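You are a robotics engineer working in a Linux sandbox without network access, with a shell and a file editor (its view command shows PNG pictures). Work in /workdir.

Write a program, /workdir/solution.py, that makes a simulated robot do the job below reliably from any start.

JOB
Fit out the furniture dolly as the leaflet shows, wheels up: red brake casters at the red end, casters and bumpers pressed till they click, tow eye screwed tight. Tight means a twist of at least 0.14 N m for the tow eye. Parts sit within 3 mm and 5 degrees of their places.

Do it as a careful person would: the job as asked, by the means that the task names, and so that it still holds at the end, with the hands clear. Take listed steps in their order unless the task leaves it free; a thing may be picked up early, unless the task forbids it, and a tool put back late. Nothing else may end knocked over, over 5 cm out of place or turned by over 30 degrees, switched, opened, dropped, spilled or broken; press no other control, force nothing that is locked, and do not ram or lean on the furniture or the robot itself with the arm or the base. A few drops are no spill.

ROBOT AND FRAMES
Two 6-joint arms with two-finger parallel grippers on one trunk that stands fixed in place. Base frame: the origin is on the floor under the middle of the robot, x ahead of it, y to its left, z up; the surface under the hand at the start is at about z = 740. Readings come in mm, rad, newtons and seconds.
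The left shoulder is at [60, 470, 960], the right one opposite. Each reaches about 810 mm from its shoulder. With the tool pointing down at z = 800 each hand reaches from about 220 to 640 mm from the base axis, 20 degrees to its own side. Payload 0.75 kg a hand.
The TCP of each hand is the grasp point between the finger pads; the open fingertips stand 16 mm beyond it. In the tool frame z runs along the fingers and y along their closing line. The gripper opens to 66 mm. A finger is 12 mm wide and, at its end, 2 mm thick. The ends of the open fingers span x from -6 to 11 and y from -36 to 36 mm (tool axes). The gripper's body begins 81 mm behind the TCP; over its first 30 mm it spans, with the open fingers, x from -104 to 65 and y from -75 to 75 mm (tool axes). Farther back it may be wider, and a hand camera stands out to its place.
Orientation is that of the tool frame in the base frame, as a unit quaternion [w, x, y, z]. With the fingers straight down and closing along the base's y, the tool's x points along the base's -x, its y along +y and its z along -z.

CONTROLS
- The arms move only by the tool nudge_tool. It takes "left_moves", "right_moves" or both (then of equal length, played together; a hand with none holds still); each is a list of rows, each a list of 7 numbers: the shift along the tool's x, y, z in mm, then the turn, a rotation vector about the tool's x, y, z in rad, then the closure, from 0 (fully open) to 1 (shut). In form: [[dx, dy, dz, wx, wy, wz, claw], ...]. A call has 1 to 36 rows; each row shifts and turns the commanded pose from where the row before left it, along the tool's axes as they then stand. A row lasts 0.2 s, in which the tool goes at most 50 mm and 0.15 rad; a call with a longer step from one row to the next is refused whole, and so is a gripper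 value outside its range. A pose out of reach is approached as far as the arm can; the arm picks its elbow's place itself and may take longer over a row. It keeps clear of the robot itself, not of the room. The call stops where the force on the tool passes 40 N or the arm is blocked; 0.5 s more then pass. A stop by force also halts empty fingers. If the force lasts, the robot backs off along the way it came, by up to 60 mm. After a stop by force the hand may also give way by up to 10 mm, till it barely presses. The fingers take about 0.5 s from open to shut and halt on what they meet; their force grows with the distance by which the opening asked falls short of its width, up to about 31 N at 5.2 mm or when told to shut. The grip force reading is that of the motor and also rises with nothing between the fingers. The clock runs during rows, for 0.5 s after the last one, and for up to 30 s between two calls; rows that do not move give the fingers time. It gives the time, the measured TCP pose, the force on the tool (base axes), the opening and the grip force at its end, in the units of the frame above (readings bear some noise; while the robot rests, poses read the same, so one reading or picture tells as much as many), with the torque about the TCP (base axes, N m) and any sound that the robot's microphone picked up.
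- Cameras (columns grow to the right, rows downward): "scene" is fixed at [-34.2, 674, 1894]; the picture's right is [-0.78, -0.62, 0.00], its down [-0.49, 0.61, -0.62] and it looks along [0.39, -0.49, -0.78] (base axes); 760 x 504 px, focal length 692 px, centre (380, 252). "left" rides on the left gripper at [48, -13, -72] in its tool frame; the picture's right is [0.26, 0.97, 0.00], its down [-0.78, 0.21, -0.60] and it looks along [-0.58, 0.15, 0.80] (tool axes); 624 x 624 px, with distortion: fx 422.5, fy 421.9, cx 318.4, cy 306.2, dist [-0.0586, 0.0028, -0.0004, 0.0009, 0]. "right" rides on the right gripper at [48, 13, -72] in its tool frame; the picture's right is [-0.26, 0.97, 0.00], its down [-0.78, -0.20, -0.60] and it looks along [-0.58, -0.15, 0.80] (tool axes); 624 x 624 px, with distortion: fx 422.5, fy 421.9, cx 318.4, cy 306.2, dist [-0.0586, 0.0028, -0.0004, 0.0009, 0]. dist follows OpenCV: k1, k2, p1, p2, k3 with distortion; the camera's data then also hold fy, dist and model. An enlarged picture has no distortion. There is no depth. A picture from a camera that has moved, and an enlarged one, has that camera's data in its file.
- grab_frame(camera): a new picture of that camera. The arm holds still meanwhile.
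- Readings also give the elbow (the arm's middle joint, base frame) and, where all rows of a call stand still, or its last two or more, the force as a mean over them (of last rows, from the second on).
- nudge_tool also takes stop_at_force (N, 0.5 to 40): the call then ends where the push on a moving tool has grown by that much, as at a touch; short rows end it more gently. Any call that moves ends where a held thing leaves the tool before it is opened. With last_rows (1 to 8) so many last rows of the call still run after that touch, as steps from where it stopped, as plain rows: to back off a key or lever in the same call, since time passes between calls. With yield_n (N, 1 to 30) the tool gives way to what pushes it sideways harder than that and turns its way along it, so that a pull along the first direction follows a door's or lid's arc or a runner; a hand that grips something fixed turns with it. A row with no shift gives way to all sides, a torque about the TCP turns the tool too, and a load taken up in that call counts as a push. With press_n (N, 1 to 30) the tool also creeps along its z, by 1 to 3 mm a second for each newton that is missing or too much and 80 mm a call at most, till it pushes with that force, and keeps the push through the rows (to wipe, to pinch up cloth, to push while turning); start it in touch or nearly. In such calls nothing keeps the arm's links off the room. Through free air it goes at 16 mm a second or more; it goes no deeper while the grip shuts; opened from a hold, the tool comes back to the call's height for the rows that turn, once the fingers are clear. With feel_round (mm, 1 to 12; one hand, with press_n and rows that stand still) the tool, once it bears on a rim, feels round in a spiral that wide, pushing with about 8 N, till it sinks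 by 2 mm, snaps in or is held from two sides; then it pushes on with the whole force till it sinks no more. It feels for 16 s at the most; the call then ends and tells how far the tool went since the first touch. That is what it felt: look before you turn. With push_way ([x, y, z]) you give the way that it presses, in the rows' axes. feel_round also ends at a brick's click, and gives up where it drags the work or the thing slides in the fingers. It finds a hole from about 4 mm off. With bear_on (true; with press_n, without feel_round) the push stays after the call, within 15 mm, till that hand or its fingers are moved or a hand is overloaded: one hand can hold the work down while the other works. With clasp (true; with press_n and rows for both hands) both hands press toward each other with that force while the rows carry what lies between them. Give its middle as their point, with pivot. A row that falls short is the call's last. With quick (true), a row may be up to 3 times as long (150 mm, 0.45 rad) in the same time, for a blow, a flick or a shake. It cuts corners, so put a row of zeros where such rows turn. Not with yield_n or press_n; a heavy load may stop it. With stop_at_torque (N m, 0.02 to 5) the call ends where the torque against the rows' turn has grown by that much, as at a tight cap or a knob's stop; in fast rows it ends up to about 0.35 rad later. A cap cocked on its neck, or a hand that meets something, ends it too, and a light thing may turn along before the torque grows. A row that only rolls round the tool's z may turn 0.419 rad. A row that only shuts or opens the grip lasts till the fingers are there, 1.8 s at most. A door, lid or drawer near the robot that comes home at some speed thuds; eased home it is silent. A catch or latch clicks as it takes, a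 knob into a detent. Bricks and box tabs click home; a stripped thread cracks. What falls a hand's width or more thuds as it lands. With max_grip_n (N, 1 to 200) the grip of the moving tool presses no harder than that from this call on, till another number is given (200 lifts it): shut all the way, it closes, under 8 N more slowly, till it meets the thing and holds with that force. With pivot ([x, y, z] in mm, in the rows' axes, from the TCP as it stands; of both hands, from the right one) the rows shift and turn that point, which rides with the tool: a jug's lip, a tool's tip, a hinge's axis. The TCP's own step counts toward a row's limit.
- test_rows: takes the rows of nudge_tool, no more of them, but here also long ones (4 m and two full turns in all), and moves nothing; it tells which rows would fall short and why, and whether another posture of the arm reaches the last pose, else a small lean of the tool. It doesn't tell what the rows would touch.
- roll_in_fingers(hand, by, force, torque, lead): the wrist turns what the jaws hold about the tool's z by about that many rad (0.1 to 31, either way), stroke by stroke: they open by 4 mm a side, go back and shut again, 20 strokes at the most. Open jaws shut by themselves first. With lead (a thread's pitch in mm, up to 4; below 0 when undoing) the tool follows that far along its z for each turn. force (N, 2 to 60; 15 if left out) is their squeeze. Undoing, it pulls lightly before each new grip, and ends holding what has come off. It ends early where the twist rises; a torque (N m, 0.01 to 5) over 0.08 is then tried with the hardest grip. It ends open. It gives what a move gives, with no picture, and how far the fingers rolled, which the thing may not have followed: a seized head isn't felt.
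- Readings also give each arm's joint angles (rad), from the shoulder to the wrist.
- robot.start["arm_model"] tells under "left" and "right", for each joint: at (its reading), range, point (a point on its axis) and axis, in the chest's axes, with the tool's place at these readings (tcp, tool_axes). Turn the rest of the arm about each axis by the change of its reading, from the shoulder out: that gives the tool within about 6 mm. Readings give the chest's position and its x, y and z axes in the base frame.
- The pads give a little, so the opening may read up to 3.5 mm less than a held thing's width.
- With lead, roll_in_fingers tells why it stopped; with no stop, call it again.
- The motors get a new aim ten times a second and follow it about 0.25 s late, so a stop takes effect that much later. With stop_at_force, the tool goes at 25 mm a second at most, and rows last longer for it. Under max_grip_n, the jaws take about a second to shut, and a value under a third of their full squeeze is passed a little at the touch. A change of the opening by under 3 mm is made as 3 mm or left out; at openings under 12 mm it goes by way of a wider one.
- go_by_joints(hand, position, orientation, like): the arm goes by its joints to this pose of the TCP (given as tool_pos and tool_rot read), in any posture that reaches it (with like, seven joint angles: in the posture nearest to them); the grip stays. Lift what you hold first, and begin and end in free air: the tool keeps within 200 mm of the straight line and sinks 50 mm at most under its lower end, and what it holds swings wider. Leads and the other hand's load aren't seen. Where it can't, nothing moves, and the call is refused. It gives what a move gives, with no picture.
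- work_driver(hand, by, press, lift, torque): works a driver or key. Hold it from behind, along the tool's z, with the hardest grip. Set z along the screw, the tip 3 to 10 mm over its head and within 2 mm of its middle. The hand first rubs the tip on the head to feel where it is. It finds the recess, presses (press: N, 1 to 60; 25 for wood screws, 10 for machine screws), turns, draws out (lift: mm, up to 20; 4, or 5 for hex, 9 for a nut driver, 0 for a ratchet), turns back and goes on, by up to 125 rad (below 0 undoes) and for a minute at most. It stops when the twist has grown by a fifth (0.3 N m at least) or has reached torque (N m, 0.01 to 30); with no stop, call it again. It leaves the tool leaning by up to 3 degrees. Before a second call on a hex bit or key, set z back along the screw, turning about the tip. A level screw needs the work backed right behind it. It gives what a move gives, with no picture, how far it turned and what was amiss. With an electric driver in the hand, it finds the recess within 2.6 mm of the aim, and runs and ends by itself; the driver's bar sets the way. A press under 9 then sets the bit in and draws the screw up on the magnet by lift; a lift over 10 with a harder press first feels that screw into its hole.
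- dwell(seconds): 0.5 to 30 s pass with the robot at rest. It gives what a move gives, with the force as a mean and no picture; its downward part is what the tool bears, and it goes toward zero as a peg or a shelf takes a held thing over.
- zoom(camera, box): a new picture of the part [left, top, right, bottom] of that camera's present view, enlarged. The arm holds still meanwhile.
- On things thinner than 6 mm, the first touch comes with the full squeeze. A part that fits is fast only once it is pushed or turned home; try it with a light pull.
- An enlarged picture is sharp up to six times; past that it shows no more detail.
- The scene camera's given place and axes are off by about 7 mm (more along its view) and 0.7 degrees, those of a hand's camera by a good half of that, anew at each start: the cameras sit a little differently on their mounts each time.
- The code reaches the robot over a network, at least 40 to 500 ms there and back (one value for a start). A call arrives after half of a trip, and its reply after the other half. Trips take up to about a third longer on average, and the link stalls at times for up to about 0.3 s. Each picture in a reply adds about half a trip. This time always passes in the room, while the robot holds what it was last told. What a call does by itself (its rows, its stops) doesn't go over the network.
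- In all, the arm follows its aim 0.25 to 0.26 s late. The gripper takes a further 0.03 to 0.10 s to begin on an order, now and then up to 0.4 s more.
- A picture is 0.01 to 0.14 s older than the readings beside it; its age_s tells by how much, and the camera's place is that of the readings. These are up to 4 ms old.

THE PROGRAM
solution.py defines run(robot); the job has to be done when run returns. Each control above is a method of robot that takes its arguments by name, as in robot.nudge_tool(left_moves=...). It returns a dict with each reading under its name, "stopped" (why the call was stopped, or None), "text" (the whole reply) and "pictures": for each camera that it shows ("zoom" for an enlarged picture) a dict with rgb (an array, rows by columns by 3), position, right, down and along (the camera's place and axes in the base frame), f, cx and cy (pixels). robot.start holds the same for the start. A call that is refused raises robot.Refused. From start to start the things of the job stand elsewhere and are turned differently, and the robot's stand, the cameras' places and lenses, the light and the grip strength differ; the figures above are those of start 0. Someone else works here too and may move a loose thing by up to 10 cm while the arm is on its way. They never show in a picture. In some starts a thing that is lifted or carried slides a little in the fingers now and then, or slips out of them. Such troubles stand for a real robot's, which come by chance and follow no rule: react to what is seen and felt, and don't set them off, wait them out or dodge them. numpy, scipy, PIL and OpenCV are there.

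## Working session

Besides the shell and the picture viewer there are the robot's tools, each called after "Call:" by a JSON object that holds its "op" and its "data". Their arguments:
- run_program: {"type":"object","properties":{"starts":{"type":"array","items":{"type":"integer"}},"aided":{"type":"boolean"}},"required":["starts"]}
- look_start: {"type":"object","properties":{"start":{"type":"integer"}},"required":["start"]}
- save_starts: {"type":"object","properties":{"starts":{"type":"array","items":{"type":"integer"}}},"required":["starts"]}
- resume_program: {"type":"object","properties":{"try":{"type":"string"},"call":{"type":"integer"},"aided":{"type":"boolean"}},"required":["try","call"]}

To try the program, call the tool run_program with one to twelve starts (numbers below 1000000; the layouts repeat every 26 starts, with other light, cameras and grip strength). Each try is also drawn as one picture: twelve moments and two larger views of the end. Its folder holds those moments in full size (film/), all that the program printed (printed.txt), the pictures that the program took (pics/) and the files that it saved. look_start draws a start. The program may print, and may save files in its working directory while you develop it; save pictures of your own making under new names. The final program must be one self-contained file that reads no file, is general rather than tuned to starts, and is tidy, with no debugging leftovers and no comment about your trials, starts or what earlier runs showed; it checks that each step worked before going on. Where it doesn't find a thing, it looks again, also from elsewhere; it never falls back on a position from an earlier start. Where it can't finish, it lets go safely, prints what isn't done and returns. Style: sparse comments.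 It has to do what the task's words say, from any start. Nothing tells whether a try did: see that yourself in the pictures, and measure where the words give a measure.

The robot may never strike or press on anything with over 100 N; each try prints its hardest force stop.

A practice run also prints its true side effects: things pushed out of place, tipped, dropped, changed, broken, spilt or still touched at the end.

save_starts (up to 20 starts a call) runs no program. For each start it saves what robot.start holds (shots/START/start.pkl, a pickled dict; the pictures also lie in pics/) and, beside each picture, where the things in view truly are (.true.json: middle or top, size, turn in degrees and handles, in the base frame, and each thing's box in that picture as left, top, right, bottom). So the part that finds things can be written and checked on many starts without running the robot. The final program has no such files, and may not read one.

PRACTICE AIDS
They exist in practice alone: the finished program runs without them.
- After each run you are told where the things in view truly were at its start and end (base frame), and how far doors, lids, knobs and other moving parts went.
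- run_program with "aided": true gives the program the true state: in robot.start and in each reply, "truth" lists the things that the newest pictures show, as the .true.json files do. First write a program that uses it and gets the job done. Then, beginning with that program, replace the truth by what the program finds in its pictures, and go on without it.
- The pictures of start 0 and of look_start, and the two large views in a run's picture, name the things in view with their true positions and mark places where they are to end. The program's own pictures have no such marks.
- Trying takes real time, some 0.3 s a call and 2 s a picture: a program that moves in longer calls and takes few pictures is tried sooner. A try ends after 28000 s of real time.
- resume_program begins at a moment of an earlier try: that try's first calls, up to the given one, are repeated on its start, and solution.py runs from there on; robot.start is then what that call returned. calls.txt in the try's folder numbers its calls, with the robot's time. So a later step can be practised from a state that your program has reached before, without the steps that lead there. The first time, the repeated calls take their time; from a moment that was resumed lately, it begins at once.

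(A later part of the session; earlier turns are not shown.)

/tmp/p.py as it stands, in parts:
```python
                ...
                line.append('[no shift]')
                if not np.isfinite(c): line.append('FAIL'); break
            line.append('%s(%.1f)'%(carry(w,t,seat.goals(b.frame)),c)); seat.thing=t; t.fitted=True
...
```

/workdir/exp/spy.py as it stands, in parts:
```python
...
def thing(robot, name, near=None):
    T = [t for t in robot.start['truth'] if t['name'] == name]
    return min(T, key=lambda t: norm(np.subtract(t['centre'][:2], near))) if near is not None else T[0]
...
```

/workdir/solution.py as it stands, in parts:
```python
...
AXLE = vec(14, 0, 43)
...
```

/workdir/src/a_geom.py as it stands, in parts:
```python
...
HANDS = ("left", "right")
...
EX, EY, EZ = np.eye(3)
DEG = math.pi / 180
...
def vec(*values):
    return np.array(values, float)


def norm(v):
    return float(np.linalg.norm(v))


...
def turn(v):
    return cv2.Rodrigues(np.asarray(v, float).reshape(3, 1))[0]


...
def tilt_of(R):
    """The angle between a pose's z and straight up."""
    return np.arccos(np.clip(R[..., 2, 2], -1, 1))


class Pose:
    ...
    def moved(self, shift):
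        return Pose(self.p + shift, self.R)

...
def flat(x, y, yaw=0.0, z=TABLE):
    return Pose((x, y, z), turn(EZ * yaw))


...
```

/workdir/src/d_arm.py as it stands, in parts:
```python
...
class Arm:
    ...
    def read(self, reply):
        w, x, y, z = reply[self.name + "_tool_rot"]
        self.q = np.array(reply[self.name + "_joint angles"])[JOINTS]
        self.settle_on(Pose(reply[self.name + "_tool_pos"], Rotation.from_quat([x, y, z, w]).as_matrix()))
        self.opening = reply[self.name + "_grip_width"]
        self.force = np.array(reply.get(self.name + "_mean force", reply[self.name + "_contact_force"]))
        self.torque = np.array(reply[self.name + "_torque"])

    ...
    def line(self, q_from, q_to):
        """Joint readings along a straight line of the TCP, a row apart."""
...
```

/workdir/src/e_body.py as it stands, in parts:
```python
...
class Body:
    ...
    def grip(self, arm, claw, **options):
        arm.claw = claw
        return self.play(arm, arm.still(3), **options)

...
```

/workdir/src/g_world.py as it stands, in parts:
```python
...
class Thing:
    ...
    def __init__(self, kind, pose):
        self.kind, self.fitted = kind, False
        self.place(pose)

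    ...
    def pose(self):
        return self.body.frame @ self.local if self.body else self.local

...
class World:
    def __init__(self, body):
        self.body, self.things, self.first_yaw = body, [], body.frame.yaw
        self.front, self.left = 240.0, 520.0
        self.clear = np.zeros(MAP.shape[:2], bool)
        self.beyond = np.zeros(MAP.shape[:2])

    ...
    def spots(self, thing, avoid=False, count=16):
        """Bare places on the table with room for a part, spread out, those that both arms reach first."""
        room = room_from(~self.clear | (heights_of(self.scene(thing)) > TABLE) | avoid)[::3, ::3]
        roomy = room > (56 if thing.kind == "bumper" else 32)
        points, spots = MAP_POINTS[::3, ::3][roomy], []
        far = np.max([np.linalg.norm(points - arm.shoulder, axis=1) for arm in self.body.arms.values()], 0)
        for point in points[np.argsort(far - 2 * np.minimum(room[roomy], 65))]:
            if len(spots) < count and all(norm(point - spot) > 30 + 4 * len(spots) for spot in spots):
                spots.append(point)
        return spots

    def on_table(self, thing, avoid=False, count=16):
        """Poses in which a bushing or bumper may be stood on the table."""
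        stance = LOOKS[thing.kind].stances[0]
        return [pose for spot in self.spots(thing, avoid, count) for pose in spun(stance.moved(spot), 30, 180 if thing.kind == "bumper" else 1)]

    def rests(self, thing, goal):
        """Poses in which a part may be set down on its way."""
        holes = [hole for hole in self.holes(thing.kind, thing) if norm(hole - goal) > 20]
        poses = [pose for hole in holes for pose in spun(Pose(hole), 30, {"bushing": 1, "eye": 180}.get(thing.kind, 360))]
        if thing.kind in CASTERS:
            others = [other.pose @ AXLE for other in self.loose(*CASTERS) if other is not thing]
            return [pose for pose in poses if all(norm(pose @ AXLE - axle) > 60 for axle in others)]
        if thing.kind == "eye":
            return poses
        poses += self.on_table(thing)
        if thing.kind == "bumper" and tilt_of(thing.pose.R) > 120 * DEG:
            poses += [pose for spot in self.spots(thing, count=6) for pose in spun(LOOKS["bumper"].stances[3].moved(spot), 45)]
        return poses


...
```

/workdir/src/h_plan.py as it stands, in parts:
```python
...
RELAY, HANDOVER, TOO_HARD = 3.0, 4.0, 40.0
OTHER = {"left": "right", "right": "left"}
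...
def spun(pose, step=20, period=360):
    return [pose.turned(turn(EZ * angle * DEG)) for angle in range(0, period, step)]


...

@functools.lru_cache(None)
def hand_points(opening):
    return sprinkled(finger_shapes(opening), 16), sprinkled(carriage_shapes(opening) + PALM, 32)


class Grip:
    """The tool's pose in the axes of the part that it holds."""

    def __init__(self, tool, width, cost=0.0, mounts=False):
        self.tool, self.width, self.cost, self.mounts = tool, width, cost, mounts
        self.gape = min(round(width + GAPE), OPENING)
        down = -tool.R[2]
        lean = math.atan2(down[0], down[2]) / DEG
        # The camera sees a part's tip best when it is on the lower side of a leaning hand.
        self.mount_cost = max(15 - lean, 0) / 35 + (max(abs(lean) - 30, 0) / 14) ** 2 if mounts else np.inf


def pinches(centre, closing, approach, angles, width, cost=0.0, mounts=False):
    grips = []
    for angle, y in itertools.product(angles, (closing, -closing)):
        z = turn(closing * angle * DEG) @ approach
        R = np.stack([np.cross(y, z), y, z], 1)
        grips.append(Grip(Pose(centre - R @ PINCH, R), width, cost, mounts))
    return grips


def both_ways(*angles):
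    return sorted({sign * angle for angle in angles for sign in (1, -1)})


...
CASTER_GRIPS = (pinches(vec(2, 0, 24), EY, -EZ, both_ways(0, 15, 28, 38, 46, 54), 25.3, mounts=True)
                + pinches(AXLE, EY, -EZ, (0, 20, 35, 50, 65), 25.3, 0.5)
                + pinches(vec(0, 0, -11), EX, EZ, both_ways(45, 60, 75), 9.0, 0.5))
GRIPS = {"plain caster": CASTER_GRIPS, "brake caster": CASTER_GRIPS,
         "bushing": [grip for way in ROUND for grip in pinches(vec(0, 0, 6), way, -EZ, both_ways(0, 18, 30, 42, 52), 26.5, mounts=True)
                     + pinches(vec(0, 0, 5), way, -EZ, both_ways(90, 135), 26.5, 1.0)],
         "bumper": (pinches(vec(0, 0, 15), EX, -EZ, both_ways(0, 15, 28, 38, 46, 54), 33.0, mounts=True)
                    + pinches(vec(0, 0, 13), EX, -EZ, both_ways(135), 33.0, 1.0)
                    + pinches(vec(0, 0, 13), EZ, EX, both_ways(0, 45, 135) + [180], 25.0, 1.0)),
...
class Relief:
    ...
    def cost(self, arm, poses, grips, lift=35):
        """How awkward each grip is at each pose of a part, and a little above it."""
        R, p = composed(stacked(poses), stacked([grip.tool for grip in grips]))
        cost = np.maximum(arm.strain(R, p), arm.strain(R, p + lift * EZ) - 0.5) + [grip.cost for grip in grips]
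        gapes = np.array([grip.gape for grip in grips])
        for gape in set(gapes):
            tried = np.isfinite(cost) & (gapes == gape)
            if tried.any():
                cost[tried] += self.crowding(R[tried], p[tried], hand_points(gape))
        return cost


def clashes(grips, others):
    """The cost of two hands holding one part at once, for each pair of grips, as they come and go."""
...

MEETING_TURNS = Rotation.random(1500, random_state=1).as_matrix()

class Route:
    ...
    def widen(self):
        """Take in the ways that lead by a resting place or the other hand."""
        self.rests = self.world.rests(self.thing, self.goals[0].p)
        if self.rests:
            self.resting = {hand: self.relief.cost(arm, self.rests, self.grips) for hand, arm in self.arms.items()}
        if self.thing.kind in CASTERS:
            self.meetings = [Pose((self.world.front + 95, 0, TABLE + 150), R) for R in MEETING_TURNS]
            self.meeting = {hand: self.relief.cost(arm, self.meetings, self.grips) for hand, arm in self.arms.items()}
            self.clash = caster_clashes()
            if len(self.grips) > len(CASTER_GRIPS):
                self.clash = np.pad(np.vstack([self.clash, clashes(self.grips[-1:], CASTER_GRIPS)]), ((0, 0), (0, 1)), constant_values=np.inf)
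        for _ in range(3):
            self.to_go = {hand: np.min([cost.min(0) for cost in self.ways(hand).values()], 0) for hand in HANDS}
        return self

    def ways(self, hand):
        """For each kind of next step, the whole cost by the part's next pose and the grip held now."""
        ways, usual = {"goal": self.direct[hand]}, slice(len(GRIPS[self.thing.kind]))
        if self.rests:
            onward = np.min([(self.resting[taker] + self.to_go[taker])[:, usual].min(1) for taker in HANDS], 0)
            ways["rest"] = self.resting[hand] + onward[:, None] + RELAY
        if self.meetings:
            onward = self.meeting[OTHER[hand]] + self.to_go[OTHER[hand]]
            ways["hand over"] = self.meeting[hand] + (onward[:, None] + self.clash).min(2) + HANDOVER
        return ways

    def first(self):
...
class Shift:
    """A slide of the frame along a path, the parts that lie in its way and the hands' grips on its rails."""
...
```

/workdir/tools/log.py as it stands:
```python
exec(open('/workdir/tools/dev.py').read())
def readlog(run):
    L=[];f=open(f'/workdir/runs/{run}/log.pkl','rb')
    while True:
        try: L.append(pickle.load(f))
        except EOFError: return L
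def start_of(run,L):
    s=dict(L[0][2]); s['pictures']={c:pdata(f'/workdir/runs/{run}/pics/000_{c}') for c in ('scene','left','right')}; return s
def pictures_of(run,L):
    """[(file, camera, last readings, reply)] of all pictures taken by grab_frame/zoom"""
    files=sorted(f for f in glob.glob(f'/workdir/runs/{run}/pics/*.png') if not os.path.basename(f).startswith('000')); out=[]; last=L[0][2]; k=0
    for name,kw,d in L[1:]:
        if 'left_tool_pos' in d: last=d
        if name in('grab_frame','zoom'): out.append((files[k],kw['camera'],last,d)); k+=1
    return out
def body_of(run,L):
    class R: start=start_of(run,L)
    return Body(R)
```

```bash
cd /workdir; python3 - <<'E'
p='/workdir/src/h_plan.py'; s=open(p).read()
s=s.replace('''    def __init__(self, tool, width, cost=0.0, mounts=False):
        self.tool, self.width, self.cost, self.mounts = tool, width, cost, mounts
''','''    def __init__(self, tool, width, cost=0.0, mounts=False, swivels=False):
        self.tool, self.width, self.cost, self.mounts, self.swivels = tool, width, cost, mounts, swivels
''')
s=s.replace("def pinches(centre, closing, approach, angles, width, cost=0.0, mounts=False):","def pinches(centre, closing, approach, angles, width, cost=0.0, **uses):")
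s=s.replace("R), width, cost, mounts))","R), width, cost, **uses))")
s=s.replace('''                + pinches(vec(0, 0, -11), EX, EZ, both_ways(45, 60, 75), 9.0, 0.5))''',
'''                + pinches(vec(0, 0, -11), EX, EZ, both_ways(45, 60, 75), 9.0, 0.5)
                + pinches(vec(0, 0, -15), EX, EZ, both_ways(90), 9.0, 0.8)
                + [grip for angle in (-30, 0, 30) for grip in pinches(AXLE, turn(EY * angle * DEG) @ EX, turn(EY * angle * DEG) @ EZ,
                                                                      both_ways(55, 90, 110, 130), 49.0, 1.0, swivels=True)])''')
s=s.replace('''        gapes = np.array([grip.gape for grip in grips])
''','''        cost[np.outer([abs(pose.R[2, 1]) < 0.95 for pose in poses], [grip.swivels for grip in grips])] = np.inf
        gapes = np.array([grip.gape for grip in grips])
''')
s=s.replace('''@functools.lru_cache(None)
def caster_clashes():
    return clashes(CASTER_GRIPS, CASTER_GRIPS)
''','''@functools.lru_cache(None)
def caster_clashes(grips):
    """A caster held by its wheel swings, so it is neither given nor taken that way."""
    firm = [[k for k, grip in enumerate(some) if not grip.swivels] for some in (grips, CASTER_GRIPS)]
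    cost = np.full((len(grips), len(CASTER_GRIPS)), np.inf)
    if firm[0]:
        cost[np.ix_(*firm)] = clashes([grips[k] for k in firm[0]], [CASTER_GRIPS[k] for k in firm[1]])
    return cost
''')
s=s.replace('''            self.clash = caster_clashes()
            if len(self.grips) > len(CASTER_GRIPS):
                self.clash = np.pad(np.vstack([self.clash, clashes(self.grips[-1:], CASTER_GRIPS)]), ((0, 0), (0, 1)), constant_values=np.inf)
''','''            self.clash = caster_clashes(tuple(CASTER_GRIPS))
            if len(self.grips) > len(CASTER_GRIPS):
                self.clash = np.pad(np.vstack([self.clash, caster_clashes((self.grips[-1],))]), ((0, 0), (0, 1)), constant_values=np.inf)
''')
s=s.replace('''            onward = self.meeting[OTHER[hand]] + self.to_go[OTHER[hand]]
            ways["hand over"] = self.meeting[hand] + (onward[:, None] + self.clash).min(2) + HANDOVER
''','''            onward = self.meeting[OTHER[hand]] + self.to_go[OTHER[hand]]
            ways["hand over"] = self.meeting[hand] + HANDOVER + np.stack(
                [(onward[:, np.isfinite(row)] + row[np.isfinite(row)]).min(1, initial=np.inf) for row in self.clash], 1)
''')
s=s.replace("self.meeting = {hand: self.relief.cost(arm, self.meetings, self.grips) for hand, arm in self.arms.items()}",
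"self.meeting = {hand: self.relief.cost(arm, self.meetings, self.grips) for hand, arm in self.arms.items()}")
s=s.replace("MEETING_TURNS = Rotation.random(1500, random_state=1).as_matrix()","MEETING_TURNS = Rotation.random(900, random_state=1).as_matrix()")
open(p,'w').write(s)
p='/workdir/src/g_world.py'; s=open(p).read()
s=s.replace('''        roomy = room > (56 if thing.kind == "bumper" else 32)''','''        roomy = room > {"bushing": 32, "bumper": 56}.get(thing.kind, 62)''')
s=s.replace('''        """Poses in which a bushing or bumper may be stood on the table."""
        stance = LOOKS[thing.kind].stances[0]
        return [pose for spot in self.spots(thing, avoid, count) for pose in spun(stance.moved(spot), 30, 180 if thing.kind == "bumper" else 1)]
''','''        """Poses in which a part may be put on the table: a caster on its side, the others upright."""
        stance = LOOKS[thing.kind].stances[0]
        if thing.kind in CASTERS:
            stance = LOOKS[thing.kind].stances[1 if thing.pose.R[2, 1] < 0 else 2]
            stance = stance.moved(-(stance @ vec(8, 0, 19)) * (1, 1, 0))
        period = {"bushing": 1, "bumper": 180}.get(thing.kind, 360)
        return [flat(*spot[:2], yaw * DEG) @ stance for spot in self.spots(thing, avoid, count) for yaw in range(0, period, 30)]
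''')
s=s.replace('''            return [pose for pose in poses if all(norm(pose @ AXLE - axle) > 60 for axle in others)]
''','''            poses = [pose for pose in poses if all(norm(pose @ AXLE - axle) > 60 for axle in others)]
            return poses + (self.on_table(thing, count=8) if tilt_of(thing.pose.R) > 60 * DEG else [])
''')
open(p,'w').write(s)
p='/tmp/p.py'; s=open(p).read()
s=s.replace("if not np.isfinite(c): line.append('FAIL'); break","if not np.isfinite(c): line.append('FAIL %s %s pick %s goal %s'%(t.pose.p,t.pose.R[:,2],[r.relief.cost(a,[t.pose],r.grips).min().round(1) for a in b.arms.values()],[r.direct[h].min().round(1) for h in HANDS])); break")
open(p,'w').write(s)
E
export OMP_NUM_THREADS=1 OPENBLAS_NUM_THREADS=1; (timeout 550 python3 /tmp/p.py 2 4 5 > /tmp/o1 2>&1 &  timeout 550 python3 /tmp/p.py 7 11 > /tmp/o2 2>&1; wait); cat /tmp/o1 /tmp/o2 | grep -v 'bumper\|eye'
```

```text
== 2 [ 422.   86. -177.] 242 []
   bushing L30(0.8) L30(0.0) R18(0.0) L30(0.1)
   plain caster R38(1.8) R-35=L46(8.1)
   brake caster R-90=L15(7.3) R-90>(342,-154,16)R105=L28(10.6)
   cpu 11
== 4 [555.  27.  86.] 244.5 []
   bushing L42(2.2) L18(0.0) L30(0.4) [no shift] FAIL [556.83 368.   752.72] [0.98 0.   0.19] pick [np.float64(inf), np.float64(inf)] goal [np.float64(0.0), np.float64(0.0)]
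   plain caster R28(0.5) R15(0.0)
   brake caster R28>(534,-241,34)R46(6.2) R28(0.0)
   cpu 16
== 5 [510. -75. -90.] 292.5 []
   bushing L30(1.1) R42(3.0) L18(0.0) [cinf SHIFT#0 [-70. -15.   7.] g1.0] R52(6.8)
   plain caster R38(0.7) R-90>(380,-389,16)R105=L15(10.3)
   brake caster R28(0.0) R15(0.2)
   cpu 8
== 7 [530.  39. 179.] 242 []
   bushing L42(1.4) L18(0.0) L18(0.0) L18(0.0)
   plain caster R38(0.6) R0>(448,-138,34)L46(5.5)
   brake caster R-90>(378,-199,16)R105=L28(10.6) R-70>(326,-209,16)R105=L28(10.8)
   cpu 16
== 11 [440. 101. -89.] 244.5 []
   bushing L30(0.1) L18(0.0) L18(0.0) L18(0.0)
   plain caster R15>(440,-105,34)L38(3.9) R105=L28(5.3)
   brake caster R28(0.0) R-70>(385,-264,16)R105=L28(10.3)
   cpu 11
```

```bash
cd /workdir
cp /tmp/t.py /tmp/p.py /tmp/mkworld.py tools/; cat exp/e4.py exp/e5.py; ls runs; for r in 010 011; do tail -n 22 runs/${r}_*/printed.txt | cut -c1-200; done
```

```text
def roll(b, a, angle, force=None, **kw):
    q = a.q.copy(); q[5] += angle * a.signs[5]
    return b.play(a, a.rows([a.q + (q - a.q) * s for s in np.linspace(0, 1, 1 + math.ceil(abs(angle) / .14))[1:]], force) + a.still(2), **kw)
def run(robot):
    robot = Spy(robot)
    b = setup(robot, ['left']); a = b.arms['left']
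    P = tp(thing(robot, 'tow eye')); blk = tp(thing(robot, 'bushing block')); print(P.p, a.signs, a.limits)
    g = min((grasp(21.2, y, 0, 0, 9) @ Pose((2.5, 0, 0)) for y in (math.pi / 2, -math.pi / 2)), key=lambda g: abs(a.solve(P @ g)[5]))
    held = pick(b, 'left', 'eye', P, g, [(SHAPES['bushing block'], blk)], .1); tell(robot, 'eye'); print('held', held @ vec(0, 0, 21.2), rotvec(held.R @ g.R) / DEG)
    goal = Pose(b.frame @ INSERT)
    for yaw in range(0, 360, 10):
        G = goal @ Pose(R=turn(EZ * yaw * DEG)); q = a.solve(G @ held.inv())
        if q is not None and -2.9 < q[5] * a.signs[5] < -2.6: break
    goal = G; T = goal @ held.inv(); print('yaw', yaw, q)
    b.follow(a, [a.tool.moved(EZ * 40), a.solve(T.moved(EZ * 90)), T.moved(EZ * 25)])
    F0 = b.frame; held = see_held(b, 'left', 'eye', held, True); goal = b.frame @ F0.inv() @ goal
    T = (goal @ held.inv()).moved(EZ * 14); pt = held @ vec(0, 0, -11)
    b.follow(a, [T]); n = b.robot.n; b.trim(a, T, pt, .5, tries=6); print('trim', b.robot.n - n, d6(gap(a.tool @ held, goal)))
    see_held(b, 'left', 'eye', held, True); print('  seen', d6(gap(b.seen, goal))); tell(robot, 'eye', 'frame')
    creep(b, a, held, goal, [0, 2], 2.); see_held(b, 'left', 'eye', held, True); print('  seen', d6(gap(b.seen, goal))); tell(robot, 'eye')
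    print('CALL', robot.n); save_state((b, held, goal))
    def say(tag, r): print(tag, 'pos', (a.tool @ held).p - goal.p, 'q5 %.2f' % a.q[5], 'F', a.force, 'T', a.torque.round(2).tolist(), a.opening, extra(r)[:150])
    for k in range(5): say('first', roll(b, a, 1.1, -EZ * 3))
    see_held(b, 'left', 'eye', held, True); print('  seen', d6(gap(b.seen, goal))); tell(robot, 'eye')
    for k in range(20):
        b.play(a, a.rows([a.q]) + a.still(1)); b.grip(a, .1); roll(b, a, -math.pi); b.photo('left'); tell(robot, 'eye'); r = b.grip(a, 1); say('regrip', r)
        if a.opening < 30: break
        r = roll(b, a, math.pi, -EZ * 2, stop_at_torque=.2); say('stroke', r)
        if r['stopped']: break
    for k in range(3):
        r = roll(b, a, .02); say('more', r)
    b.grip(a, .1); b.follow(a, [a.tool.moved(EZ * 50)]); b.photo('left'); tell(robot, 'eye', 'frame')
def roll(b, a, angle, force=None, step=.14, **kw):
    q = a.q.copy(); q[5] += angle * a.signs[5]
    return b.play(a, a.rows([a.q + (q - a.q) * s for s in np.linspace(0, 1, 1 + math.ceil(abs(angle) / step))[1:]], force) + a.still(2), **kw)
def run(robot):
    robot = Spy(robot)
    b, held, goal = load_state('/workdir/runs/009_start12/state.pkl', robot); a = b.arms['left']
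    for h, arm in b.arms.items(): arm.errors = b.state[b.SLOTS[h]]
    def say(tag, r): print(tag, 'pos', a.tool.p - goal.p, 'q5 %.3f' % a.q[5], 'F', a.force, 'T', a.torque.round(2).tolist(), a.opening, extra(r)[:150])
    for k in range(10):
        say('first', roll(b, a, .55, -EZ * 3)); b.photo('left', (200, 100, 450, 350)); tell(robot, 'eye')
    b.play(a, a.rows([a.q]) + a.still(1)); b.grip(a, .1); b.photo('left'); tell(robot, 'eye')
    roll(b, a, -math.pi * 1.5); T = Pose(goal.p + EZ * 43, downward(a.tool.yaw + math.pi)); b.trim(a, T)
    for k in range(20):
        r = b.grip(a, 1); say('regrip', r)
        r = roll(b, a, math.pi, stop_at_torque=.1); say('stroke', r)
        if r['stopped']: break
        b.grip(a, .2); roll(b, a, -math.pi); b.photo('left'); tell(robot, 'eye')
        T = T.moved(-EZ * 1); b.trim(a, Pose(T.p, downward(a.tool.yaw + math.pi)), sideways=1.5)
    print('CALL', robot.n); save_state((b, held, goal))
    for k in range(14):
        r = roll(b, a, .03); say('more', r)
    b.grip(a, .1); b.follow(a, [a.tool.moved(EZ * 50)]); b.photo('left'); tell(robot, 'eye', 'frame')
002_start0
003_start12
004_start12
005_start12
006_start12
007_start12
007_start9
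008_start12
009_start12
010_start12
011_start12
012_start0
012_start1
012_start10
012_start11
012_start2
012_start3
012_start4
012_start5
012_start6
012_start7
012_start8
012_start9
   TRUTH [('tow eye', [373.0, 12.0, 797.0], 46.0, 0)]
regrip pos [-1.8  0.6 32.8] q5 1.808 F [ 1.4 -1.6  0.6] T [0.14, 0.07, 0.03] 5.1 
stroke pos [-2.5  0.5 31.9] q5 -1.336 F [ 2.4 -4.7  2. ] T [0.3, 0.06, 0.03] 5.0 
   TRUTH [('tow eye', [373.0, 9.0, 796.0], -134.0, 0)]
regrip pos [ 0.2 -0.3 33. ] q5 1.794 F [-2.8  3.6  0. ] T [-0.11, -0.16, 0.06] 4.6 
stroke pos [ 0.3 -0.4 32.8] q5 1.690 F [ 0.9 -1.1  3.4] T [-0.24, -0.12, -0.25] 4.5 stopped in row 3 (left hand): the torque grew by the amount asked; the commanded pose is now the measured one
CALL 106
more pos [ 0.2 -0.3 32.9] q5 1.688 F [-3.8  5.9 -0.1] T [-0.22, -0.08, 0.08] 4.5 
more pos [ 0.2 -0.4 32.9] q5 1.688 F [-3.2  5.3  0. ] T [-0.18, -0.12, 0.07] 4.5 
more pos [ 0.2 -0.4 32.9] q5 1.688 F [-2.9  4.9 -0.1] T [-0.22, -0.09, 0.06] 4.5 
more pos [ 0.2 -0.4 32.9] q5 1.688 F [-2.8  4.6 -0. ] T [-0.2, -0.11, 0.07] 4.5 
more pos [ 0.2 -0.4 32.9] q5 1.686 F [-2.4  4.   0.2] T [-0.21, -0.09, 0.08] 4.5 
more pos [ 0.2 -0.3 32.9] q5 1.686 F [-7.4 11.1  0. ] T [-0.31, -0.19, 0.05] 4.5 
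more pos [ 0.2 -0.3 32.9] q5 1.686 F [-6.6  9.2 -0.1] T [-0.17, -0.11, 0.07] 4.5 
more pos [ 0.2 -0.4 32.9] q5 1.686 F [-6.   8.7  0.1] T [-0.25, -0.13, 0.04] 4.5 
more pos [ 0.2 -0.4 32.9] q5 1.686 F [-5.6  8.4  0.2] T [-0.22, -0.15, 0.05] 4.5 
more pos [ 0.2 -0.4 32.8] q5 1.686 F [-5.1  7.5  0.1] T [-0.2, -0.14, 0.04] 4.5 
more pos [ 0.3 -0.4 32.8] q5 1.686 F [-5.   7.   0.1] T [-0.19, -0.15, 0.03] 4.5 
more pos [ 0.3 -0.4 32.8] q5 1.686 F [-4.5  6.6  0.3] T [-0.2, -0.18, 0.04] 4.5 
more pos [ 0.3 -0.4 32.8] q5 1.686 F [-4.2  5.9 -0.1] T [-0.24, -0.12, 0.07] 4.5 
more pos [ 0.3 -0.4 32.8] q5 1.686 F [-4.1  5.2 -0.2] T [-0.2, -0.14, 0.05] 4.5 
   TRUTH [('dolly frame', [458.0, 7.0, 760.0], -90.0, 0), ('tow eye', [375.0, 7.0, 796.0], -142.0, 0)]
q5 1.517 Tz 0.26 open 4.5 gf 31.6 
q5 1.487 Tz 0.26 open 4.5 gf 31.9 
q5 1.471 Tz 0.48 open 4.6 gf 32.0 
q5 1.457 Tz 0.67 open 4.8 gf 32.2 
q5 1.422 Tz 0.69 open 5.3 gf 32.3 
   TRUTH [('dolly frame', [458.0, 7.0, 760.0], -90.0, 0), ('tow eye', [375.0, 7.0, 796.0], -153.0, 0)]
q5 1.398 Tz 0.77 open 5.8 gf 31.7 
q5 1.374 Tz 0.76 open 6.2 gf 31.7 
q5 1.332 Tz 0.71 open 6.7 gf 32.3 
q5 1.309 Tz 0.77 open 7.2 gf 31.8 
q5 1.278 Tz 0.80 open 7.6 gf 31.9 
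q5 1.250 Tz 0.90 open 8.1 gf 31.2 
   TRUTH [('dolly frame', [458.0, 8.0, 760.0], -91.0, 0), ('tow eye', [375.0, 9.0, 796.0], -154.0, 0)]
q5 1.223 Tz 0.86 open 8.6 gf 31.9 
q5 1.196 Tz 0.93 open 9.2 gf 32.3 
q5 1.168 Tz 0.92 open 9.8 gf 32.4 
q5 1.141 Tz 0.99 open 10.4 gf 32.3 
q5 1.119 Tz 1.03 open 10.8 gf 32.6 
q5 1.089 Tz 1.09 open 11.6 gf 32.1 
   TRUTH [('dolly frame', [458.0, 7.0, 760.0], -92.0, 0), ('tow eye', [375.0, 9.0, 796.0], -154.0, 0)]
q5 1.065 Tz 1.13 open 12.0 gf 31.7 
q5 1.023 Tz 1.02 open 12.4 gf 31.9 
```

```bash
cd /workdir; head -n 32 runs/010_start12/printed.txt | cut -c1-150; head -n 12 runs/011_start12/printed.txt | cut -c1-100; grep -c . runs/010_start12/calls.txt; python3 - <<'E'
exec(open('/workdir/tools/log.py').read())
L=readlog('006_start12')
for n,k,d in L:
    if d.get('heard'): print(n,[x for x in d.keys()],d['heard']); break
E
```

```text
first pos [-0.2  1.3 40.8] q5 2.179 F [-4.   6.5  5.3] T [-0.21, -0.1, 0.0] 33.2 
   TRUTH [('tow eye', [376.0, 10.0, 807.0], -21.0, 3)]
first pos [-1.5  0.9 39. ] q5 1.621 F [ 1.3 -2.6  5.8] T [-0.23, -0.21, 0.0] 33.2 
   TRUTH [('tow eye', [375.0, 9.0, 804.0], -50.0, 4)]
first pos [-1.5  0.6 39. ] q5 1.060 F [ 3.1 -5.5  8.6] T [-0.05, -0.12, 0.03] 33.1 
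   TRUTH [('tow eye', [375.0, 9.0, 804.0], -82.0, 4)]
first pos [-1.7  0.6 39. ] q5 0.502 F [-2.2  1.6  4.4] T [-0.18, -0.18, 0.01] 33.1 
   TRUTH [('tow eye', [374.0, 9.0, 804.0], -114.0, 4)]
first pos [-1.7  0.6 38.8] q5 -0.049 F [-6.2  8.3  1.7] T [-0.34, -0.17, 0.05] 33.1 
   TRUTH [('tow eye', [374.0, 9.0, 804.0], -146.0, 4)]
first pos [-2.   0.8 38.6] q5 -0.607 F [ 1.  -2.9  5.8] T [0.28, 0.2, 0.06] 33.2 
   TRUTH [('tow eye', [374.0, 9.0, 803.0], -177.0, 0)]
first pos [-1.9  1.2 38.2] q5 -1.158 F [ 2.7 -3.5  5.2] T [0.25, 0.27, 0.06] 33.1 
   TRUTH [('tow eye', [374.0, 9.0, 803.0], 152.0, 0)]
first pos [-1.6  1.5 37.8] q5 -1.712 F [ 2.4 -3.9  4. ] T [0.3, 0.34, 0.07] 33.1 
   TRUTH [('tow eye', [374.0, 10.0, 803.0], 121.0, 0)]
first pos [-1.3  1.6 37.7] q5 -2.268 F [ 0.8 -1.8  4.1] T [0.3, 0.19, 0.09] 33.1 
   TRUTH [('tow eye', [375.0, 10.0, 803.0], 89.0, 0)]
first pos [-1.1  1.5 37.6] q5 -2.825 F [ 0.8 -1.4  4.2] T [0.12, 0.26, 0.05] 33.1 
   TRUTH [('tow eye', [375.0, 10.0, 803.0], 57.0, 0)]
   TRUTH [('tow eye', [375.0, 10.0, 803.0], 57.0, 0)]
regrip pos [ 0.4  0.7 40.7] q5 1.886 F [-2.5  5.   3.4] T [0.27, 0.2, -0.01] 5.0 
stroke pos [-2.7 -1.5 39.7] q5 -1.258 F [-2.2  0.9  5. ] T [-0.09, -0.12, 0.02] 4.6 
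   TRUTH [('tow eye', [374.0, 9.0, 802.0], -130.0, 0)]
regrip pos [ 0.   1.4 42.2] q5 1.886 F [-8.  13.3 -0.5] T [-0.34, -0.13, -0.02] 5.1 
stroke pos [-2.9 -1.9 40.6] q5 -1.258 F [-4.4  3.2 -0.2] T [0.01, -0.04, 0.01] 5.2 
   TRUTH [('tow eye', [375.0, 9.0, 802.0], 50.0, 0)]
regrip pos [-0.4 -0.1 41.6] q5 1.881 F [-4.5  6.3  0.6] T [-0.17, -0.05, 0.02] 6.2 
stroke pos [-1.6 -1.7 40.8] q5 -1.265 F [-6.   5.9 -0.1] T [0.18, 0.06, 0.03] 6.0 
   TRUTH [('tow eye', [375.0, 7.0, 801.0], -130.0, 0)]
regrip pos [-0.7 -1.6 38.6] q5 1.878 F [-3.8  6.   0.1] T [-0.3, -0.14, 0.03] 6.0 
stroke pos [-1.3 -1.5 37.8] q5 -1.266 F [-1.9  2.6  0.5] T [-0.28, -0.23, 0.03] 5.4 
q5 1.794 Tz 0.10 open 4.5 gf 32.1 
q5 1.785 Tz 0.13 open 4.5 gf 31.4 
q5 1.785 Tz 0.23 open 4.5 gf 32.0 
q5 1.772 Tz 0.15 open 4.5 gf 32.1 
q5 1.758 Tz 0.20 open 4.5 gf 31.9 
q5 1.756 Tz 0.23 open 4.5 gf 31.8 
   TRUTH [('dolly frame', [458.0, 7.0, 760.0], -90.0, 0), ('tow eye', [375.0, 7.0, 796.0], -137.0, 0
q5 1.744 Tz 0.22 open 4.5 gf 32.6 
q5 1.730 Tz 0.17 open 4.5 gf 32.0 
q5 1.726 Tz 0.18 open 4.5 gf 32.1 
q5 1.712 Tz 0.17 open 4.5 gf 32.0 
q5 1.700 Tz 0.22 open 4.5 gf 31.7 
153
nudge_tool ['stopped', 'text', 't', 'left_tool_pos', 'left_tool_rot', 'left_contact_force', 'left_mean force', 'left_torque', 'left_grip_width', 'left_grip_force', 'left_joint angles', 'left_elbow', 'right_tool_pos', 'right_tool_rot', 'right_contact_force', 'right_mean force', 'right_torque', 'right_grip_width', 'right_grip_force', 'right_joint angles', 'right_elbow', "left joints allow a turn about the tool's z of", 'chest position', 'chest axes', 'heard', 'truth', 'pics'] snap
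```

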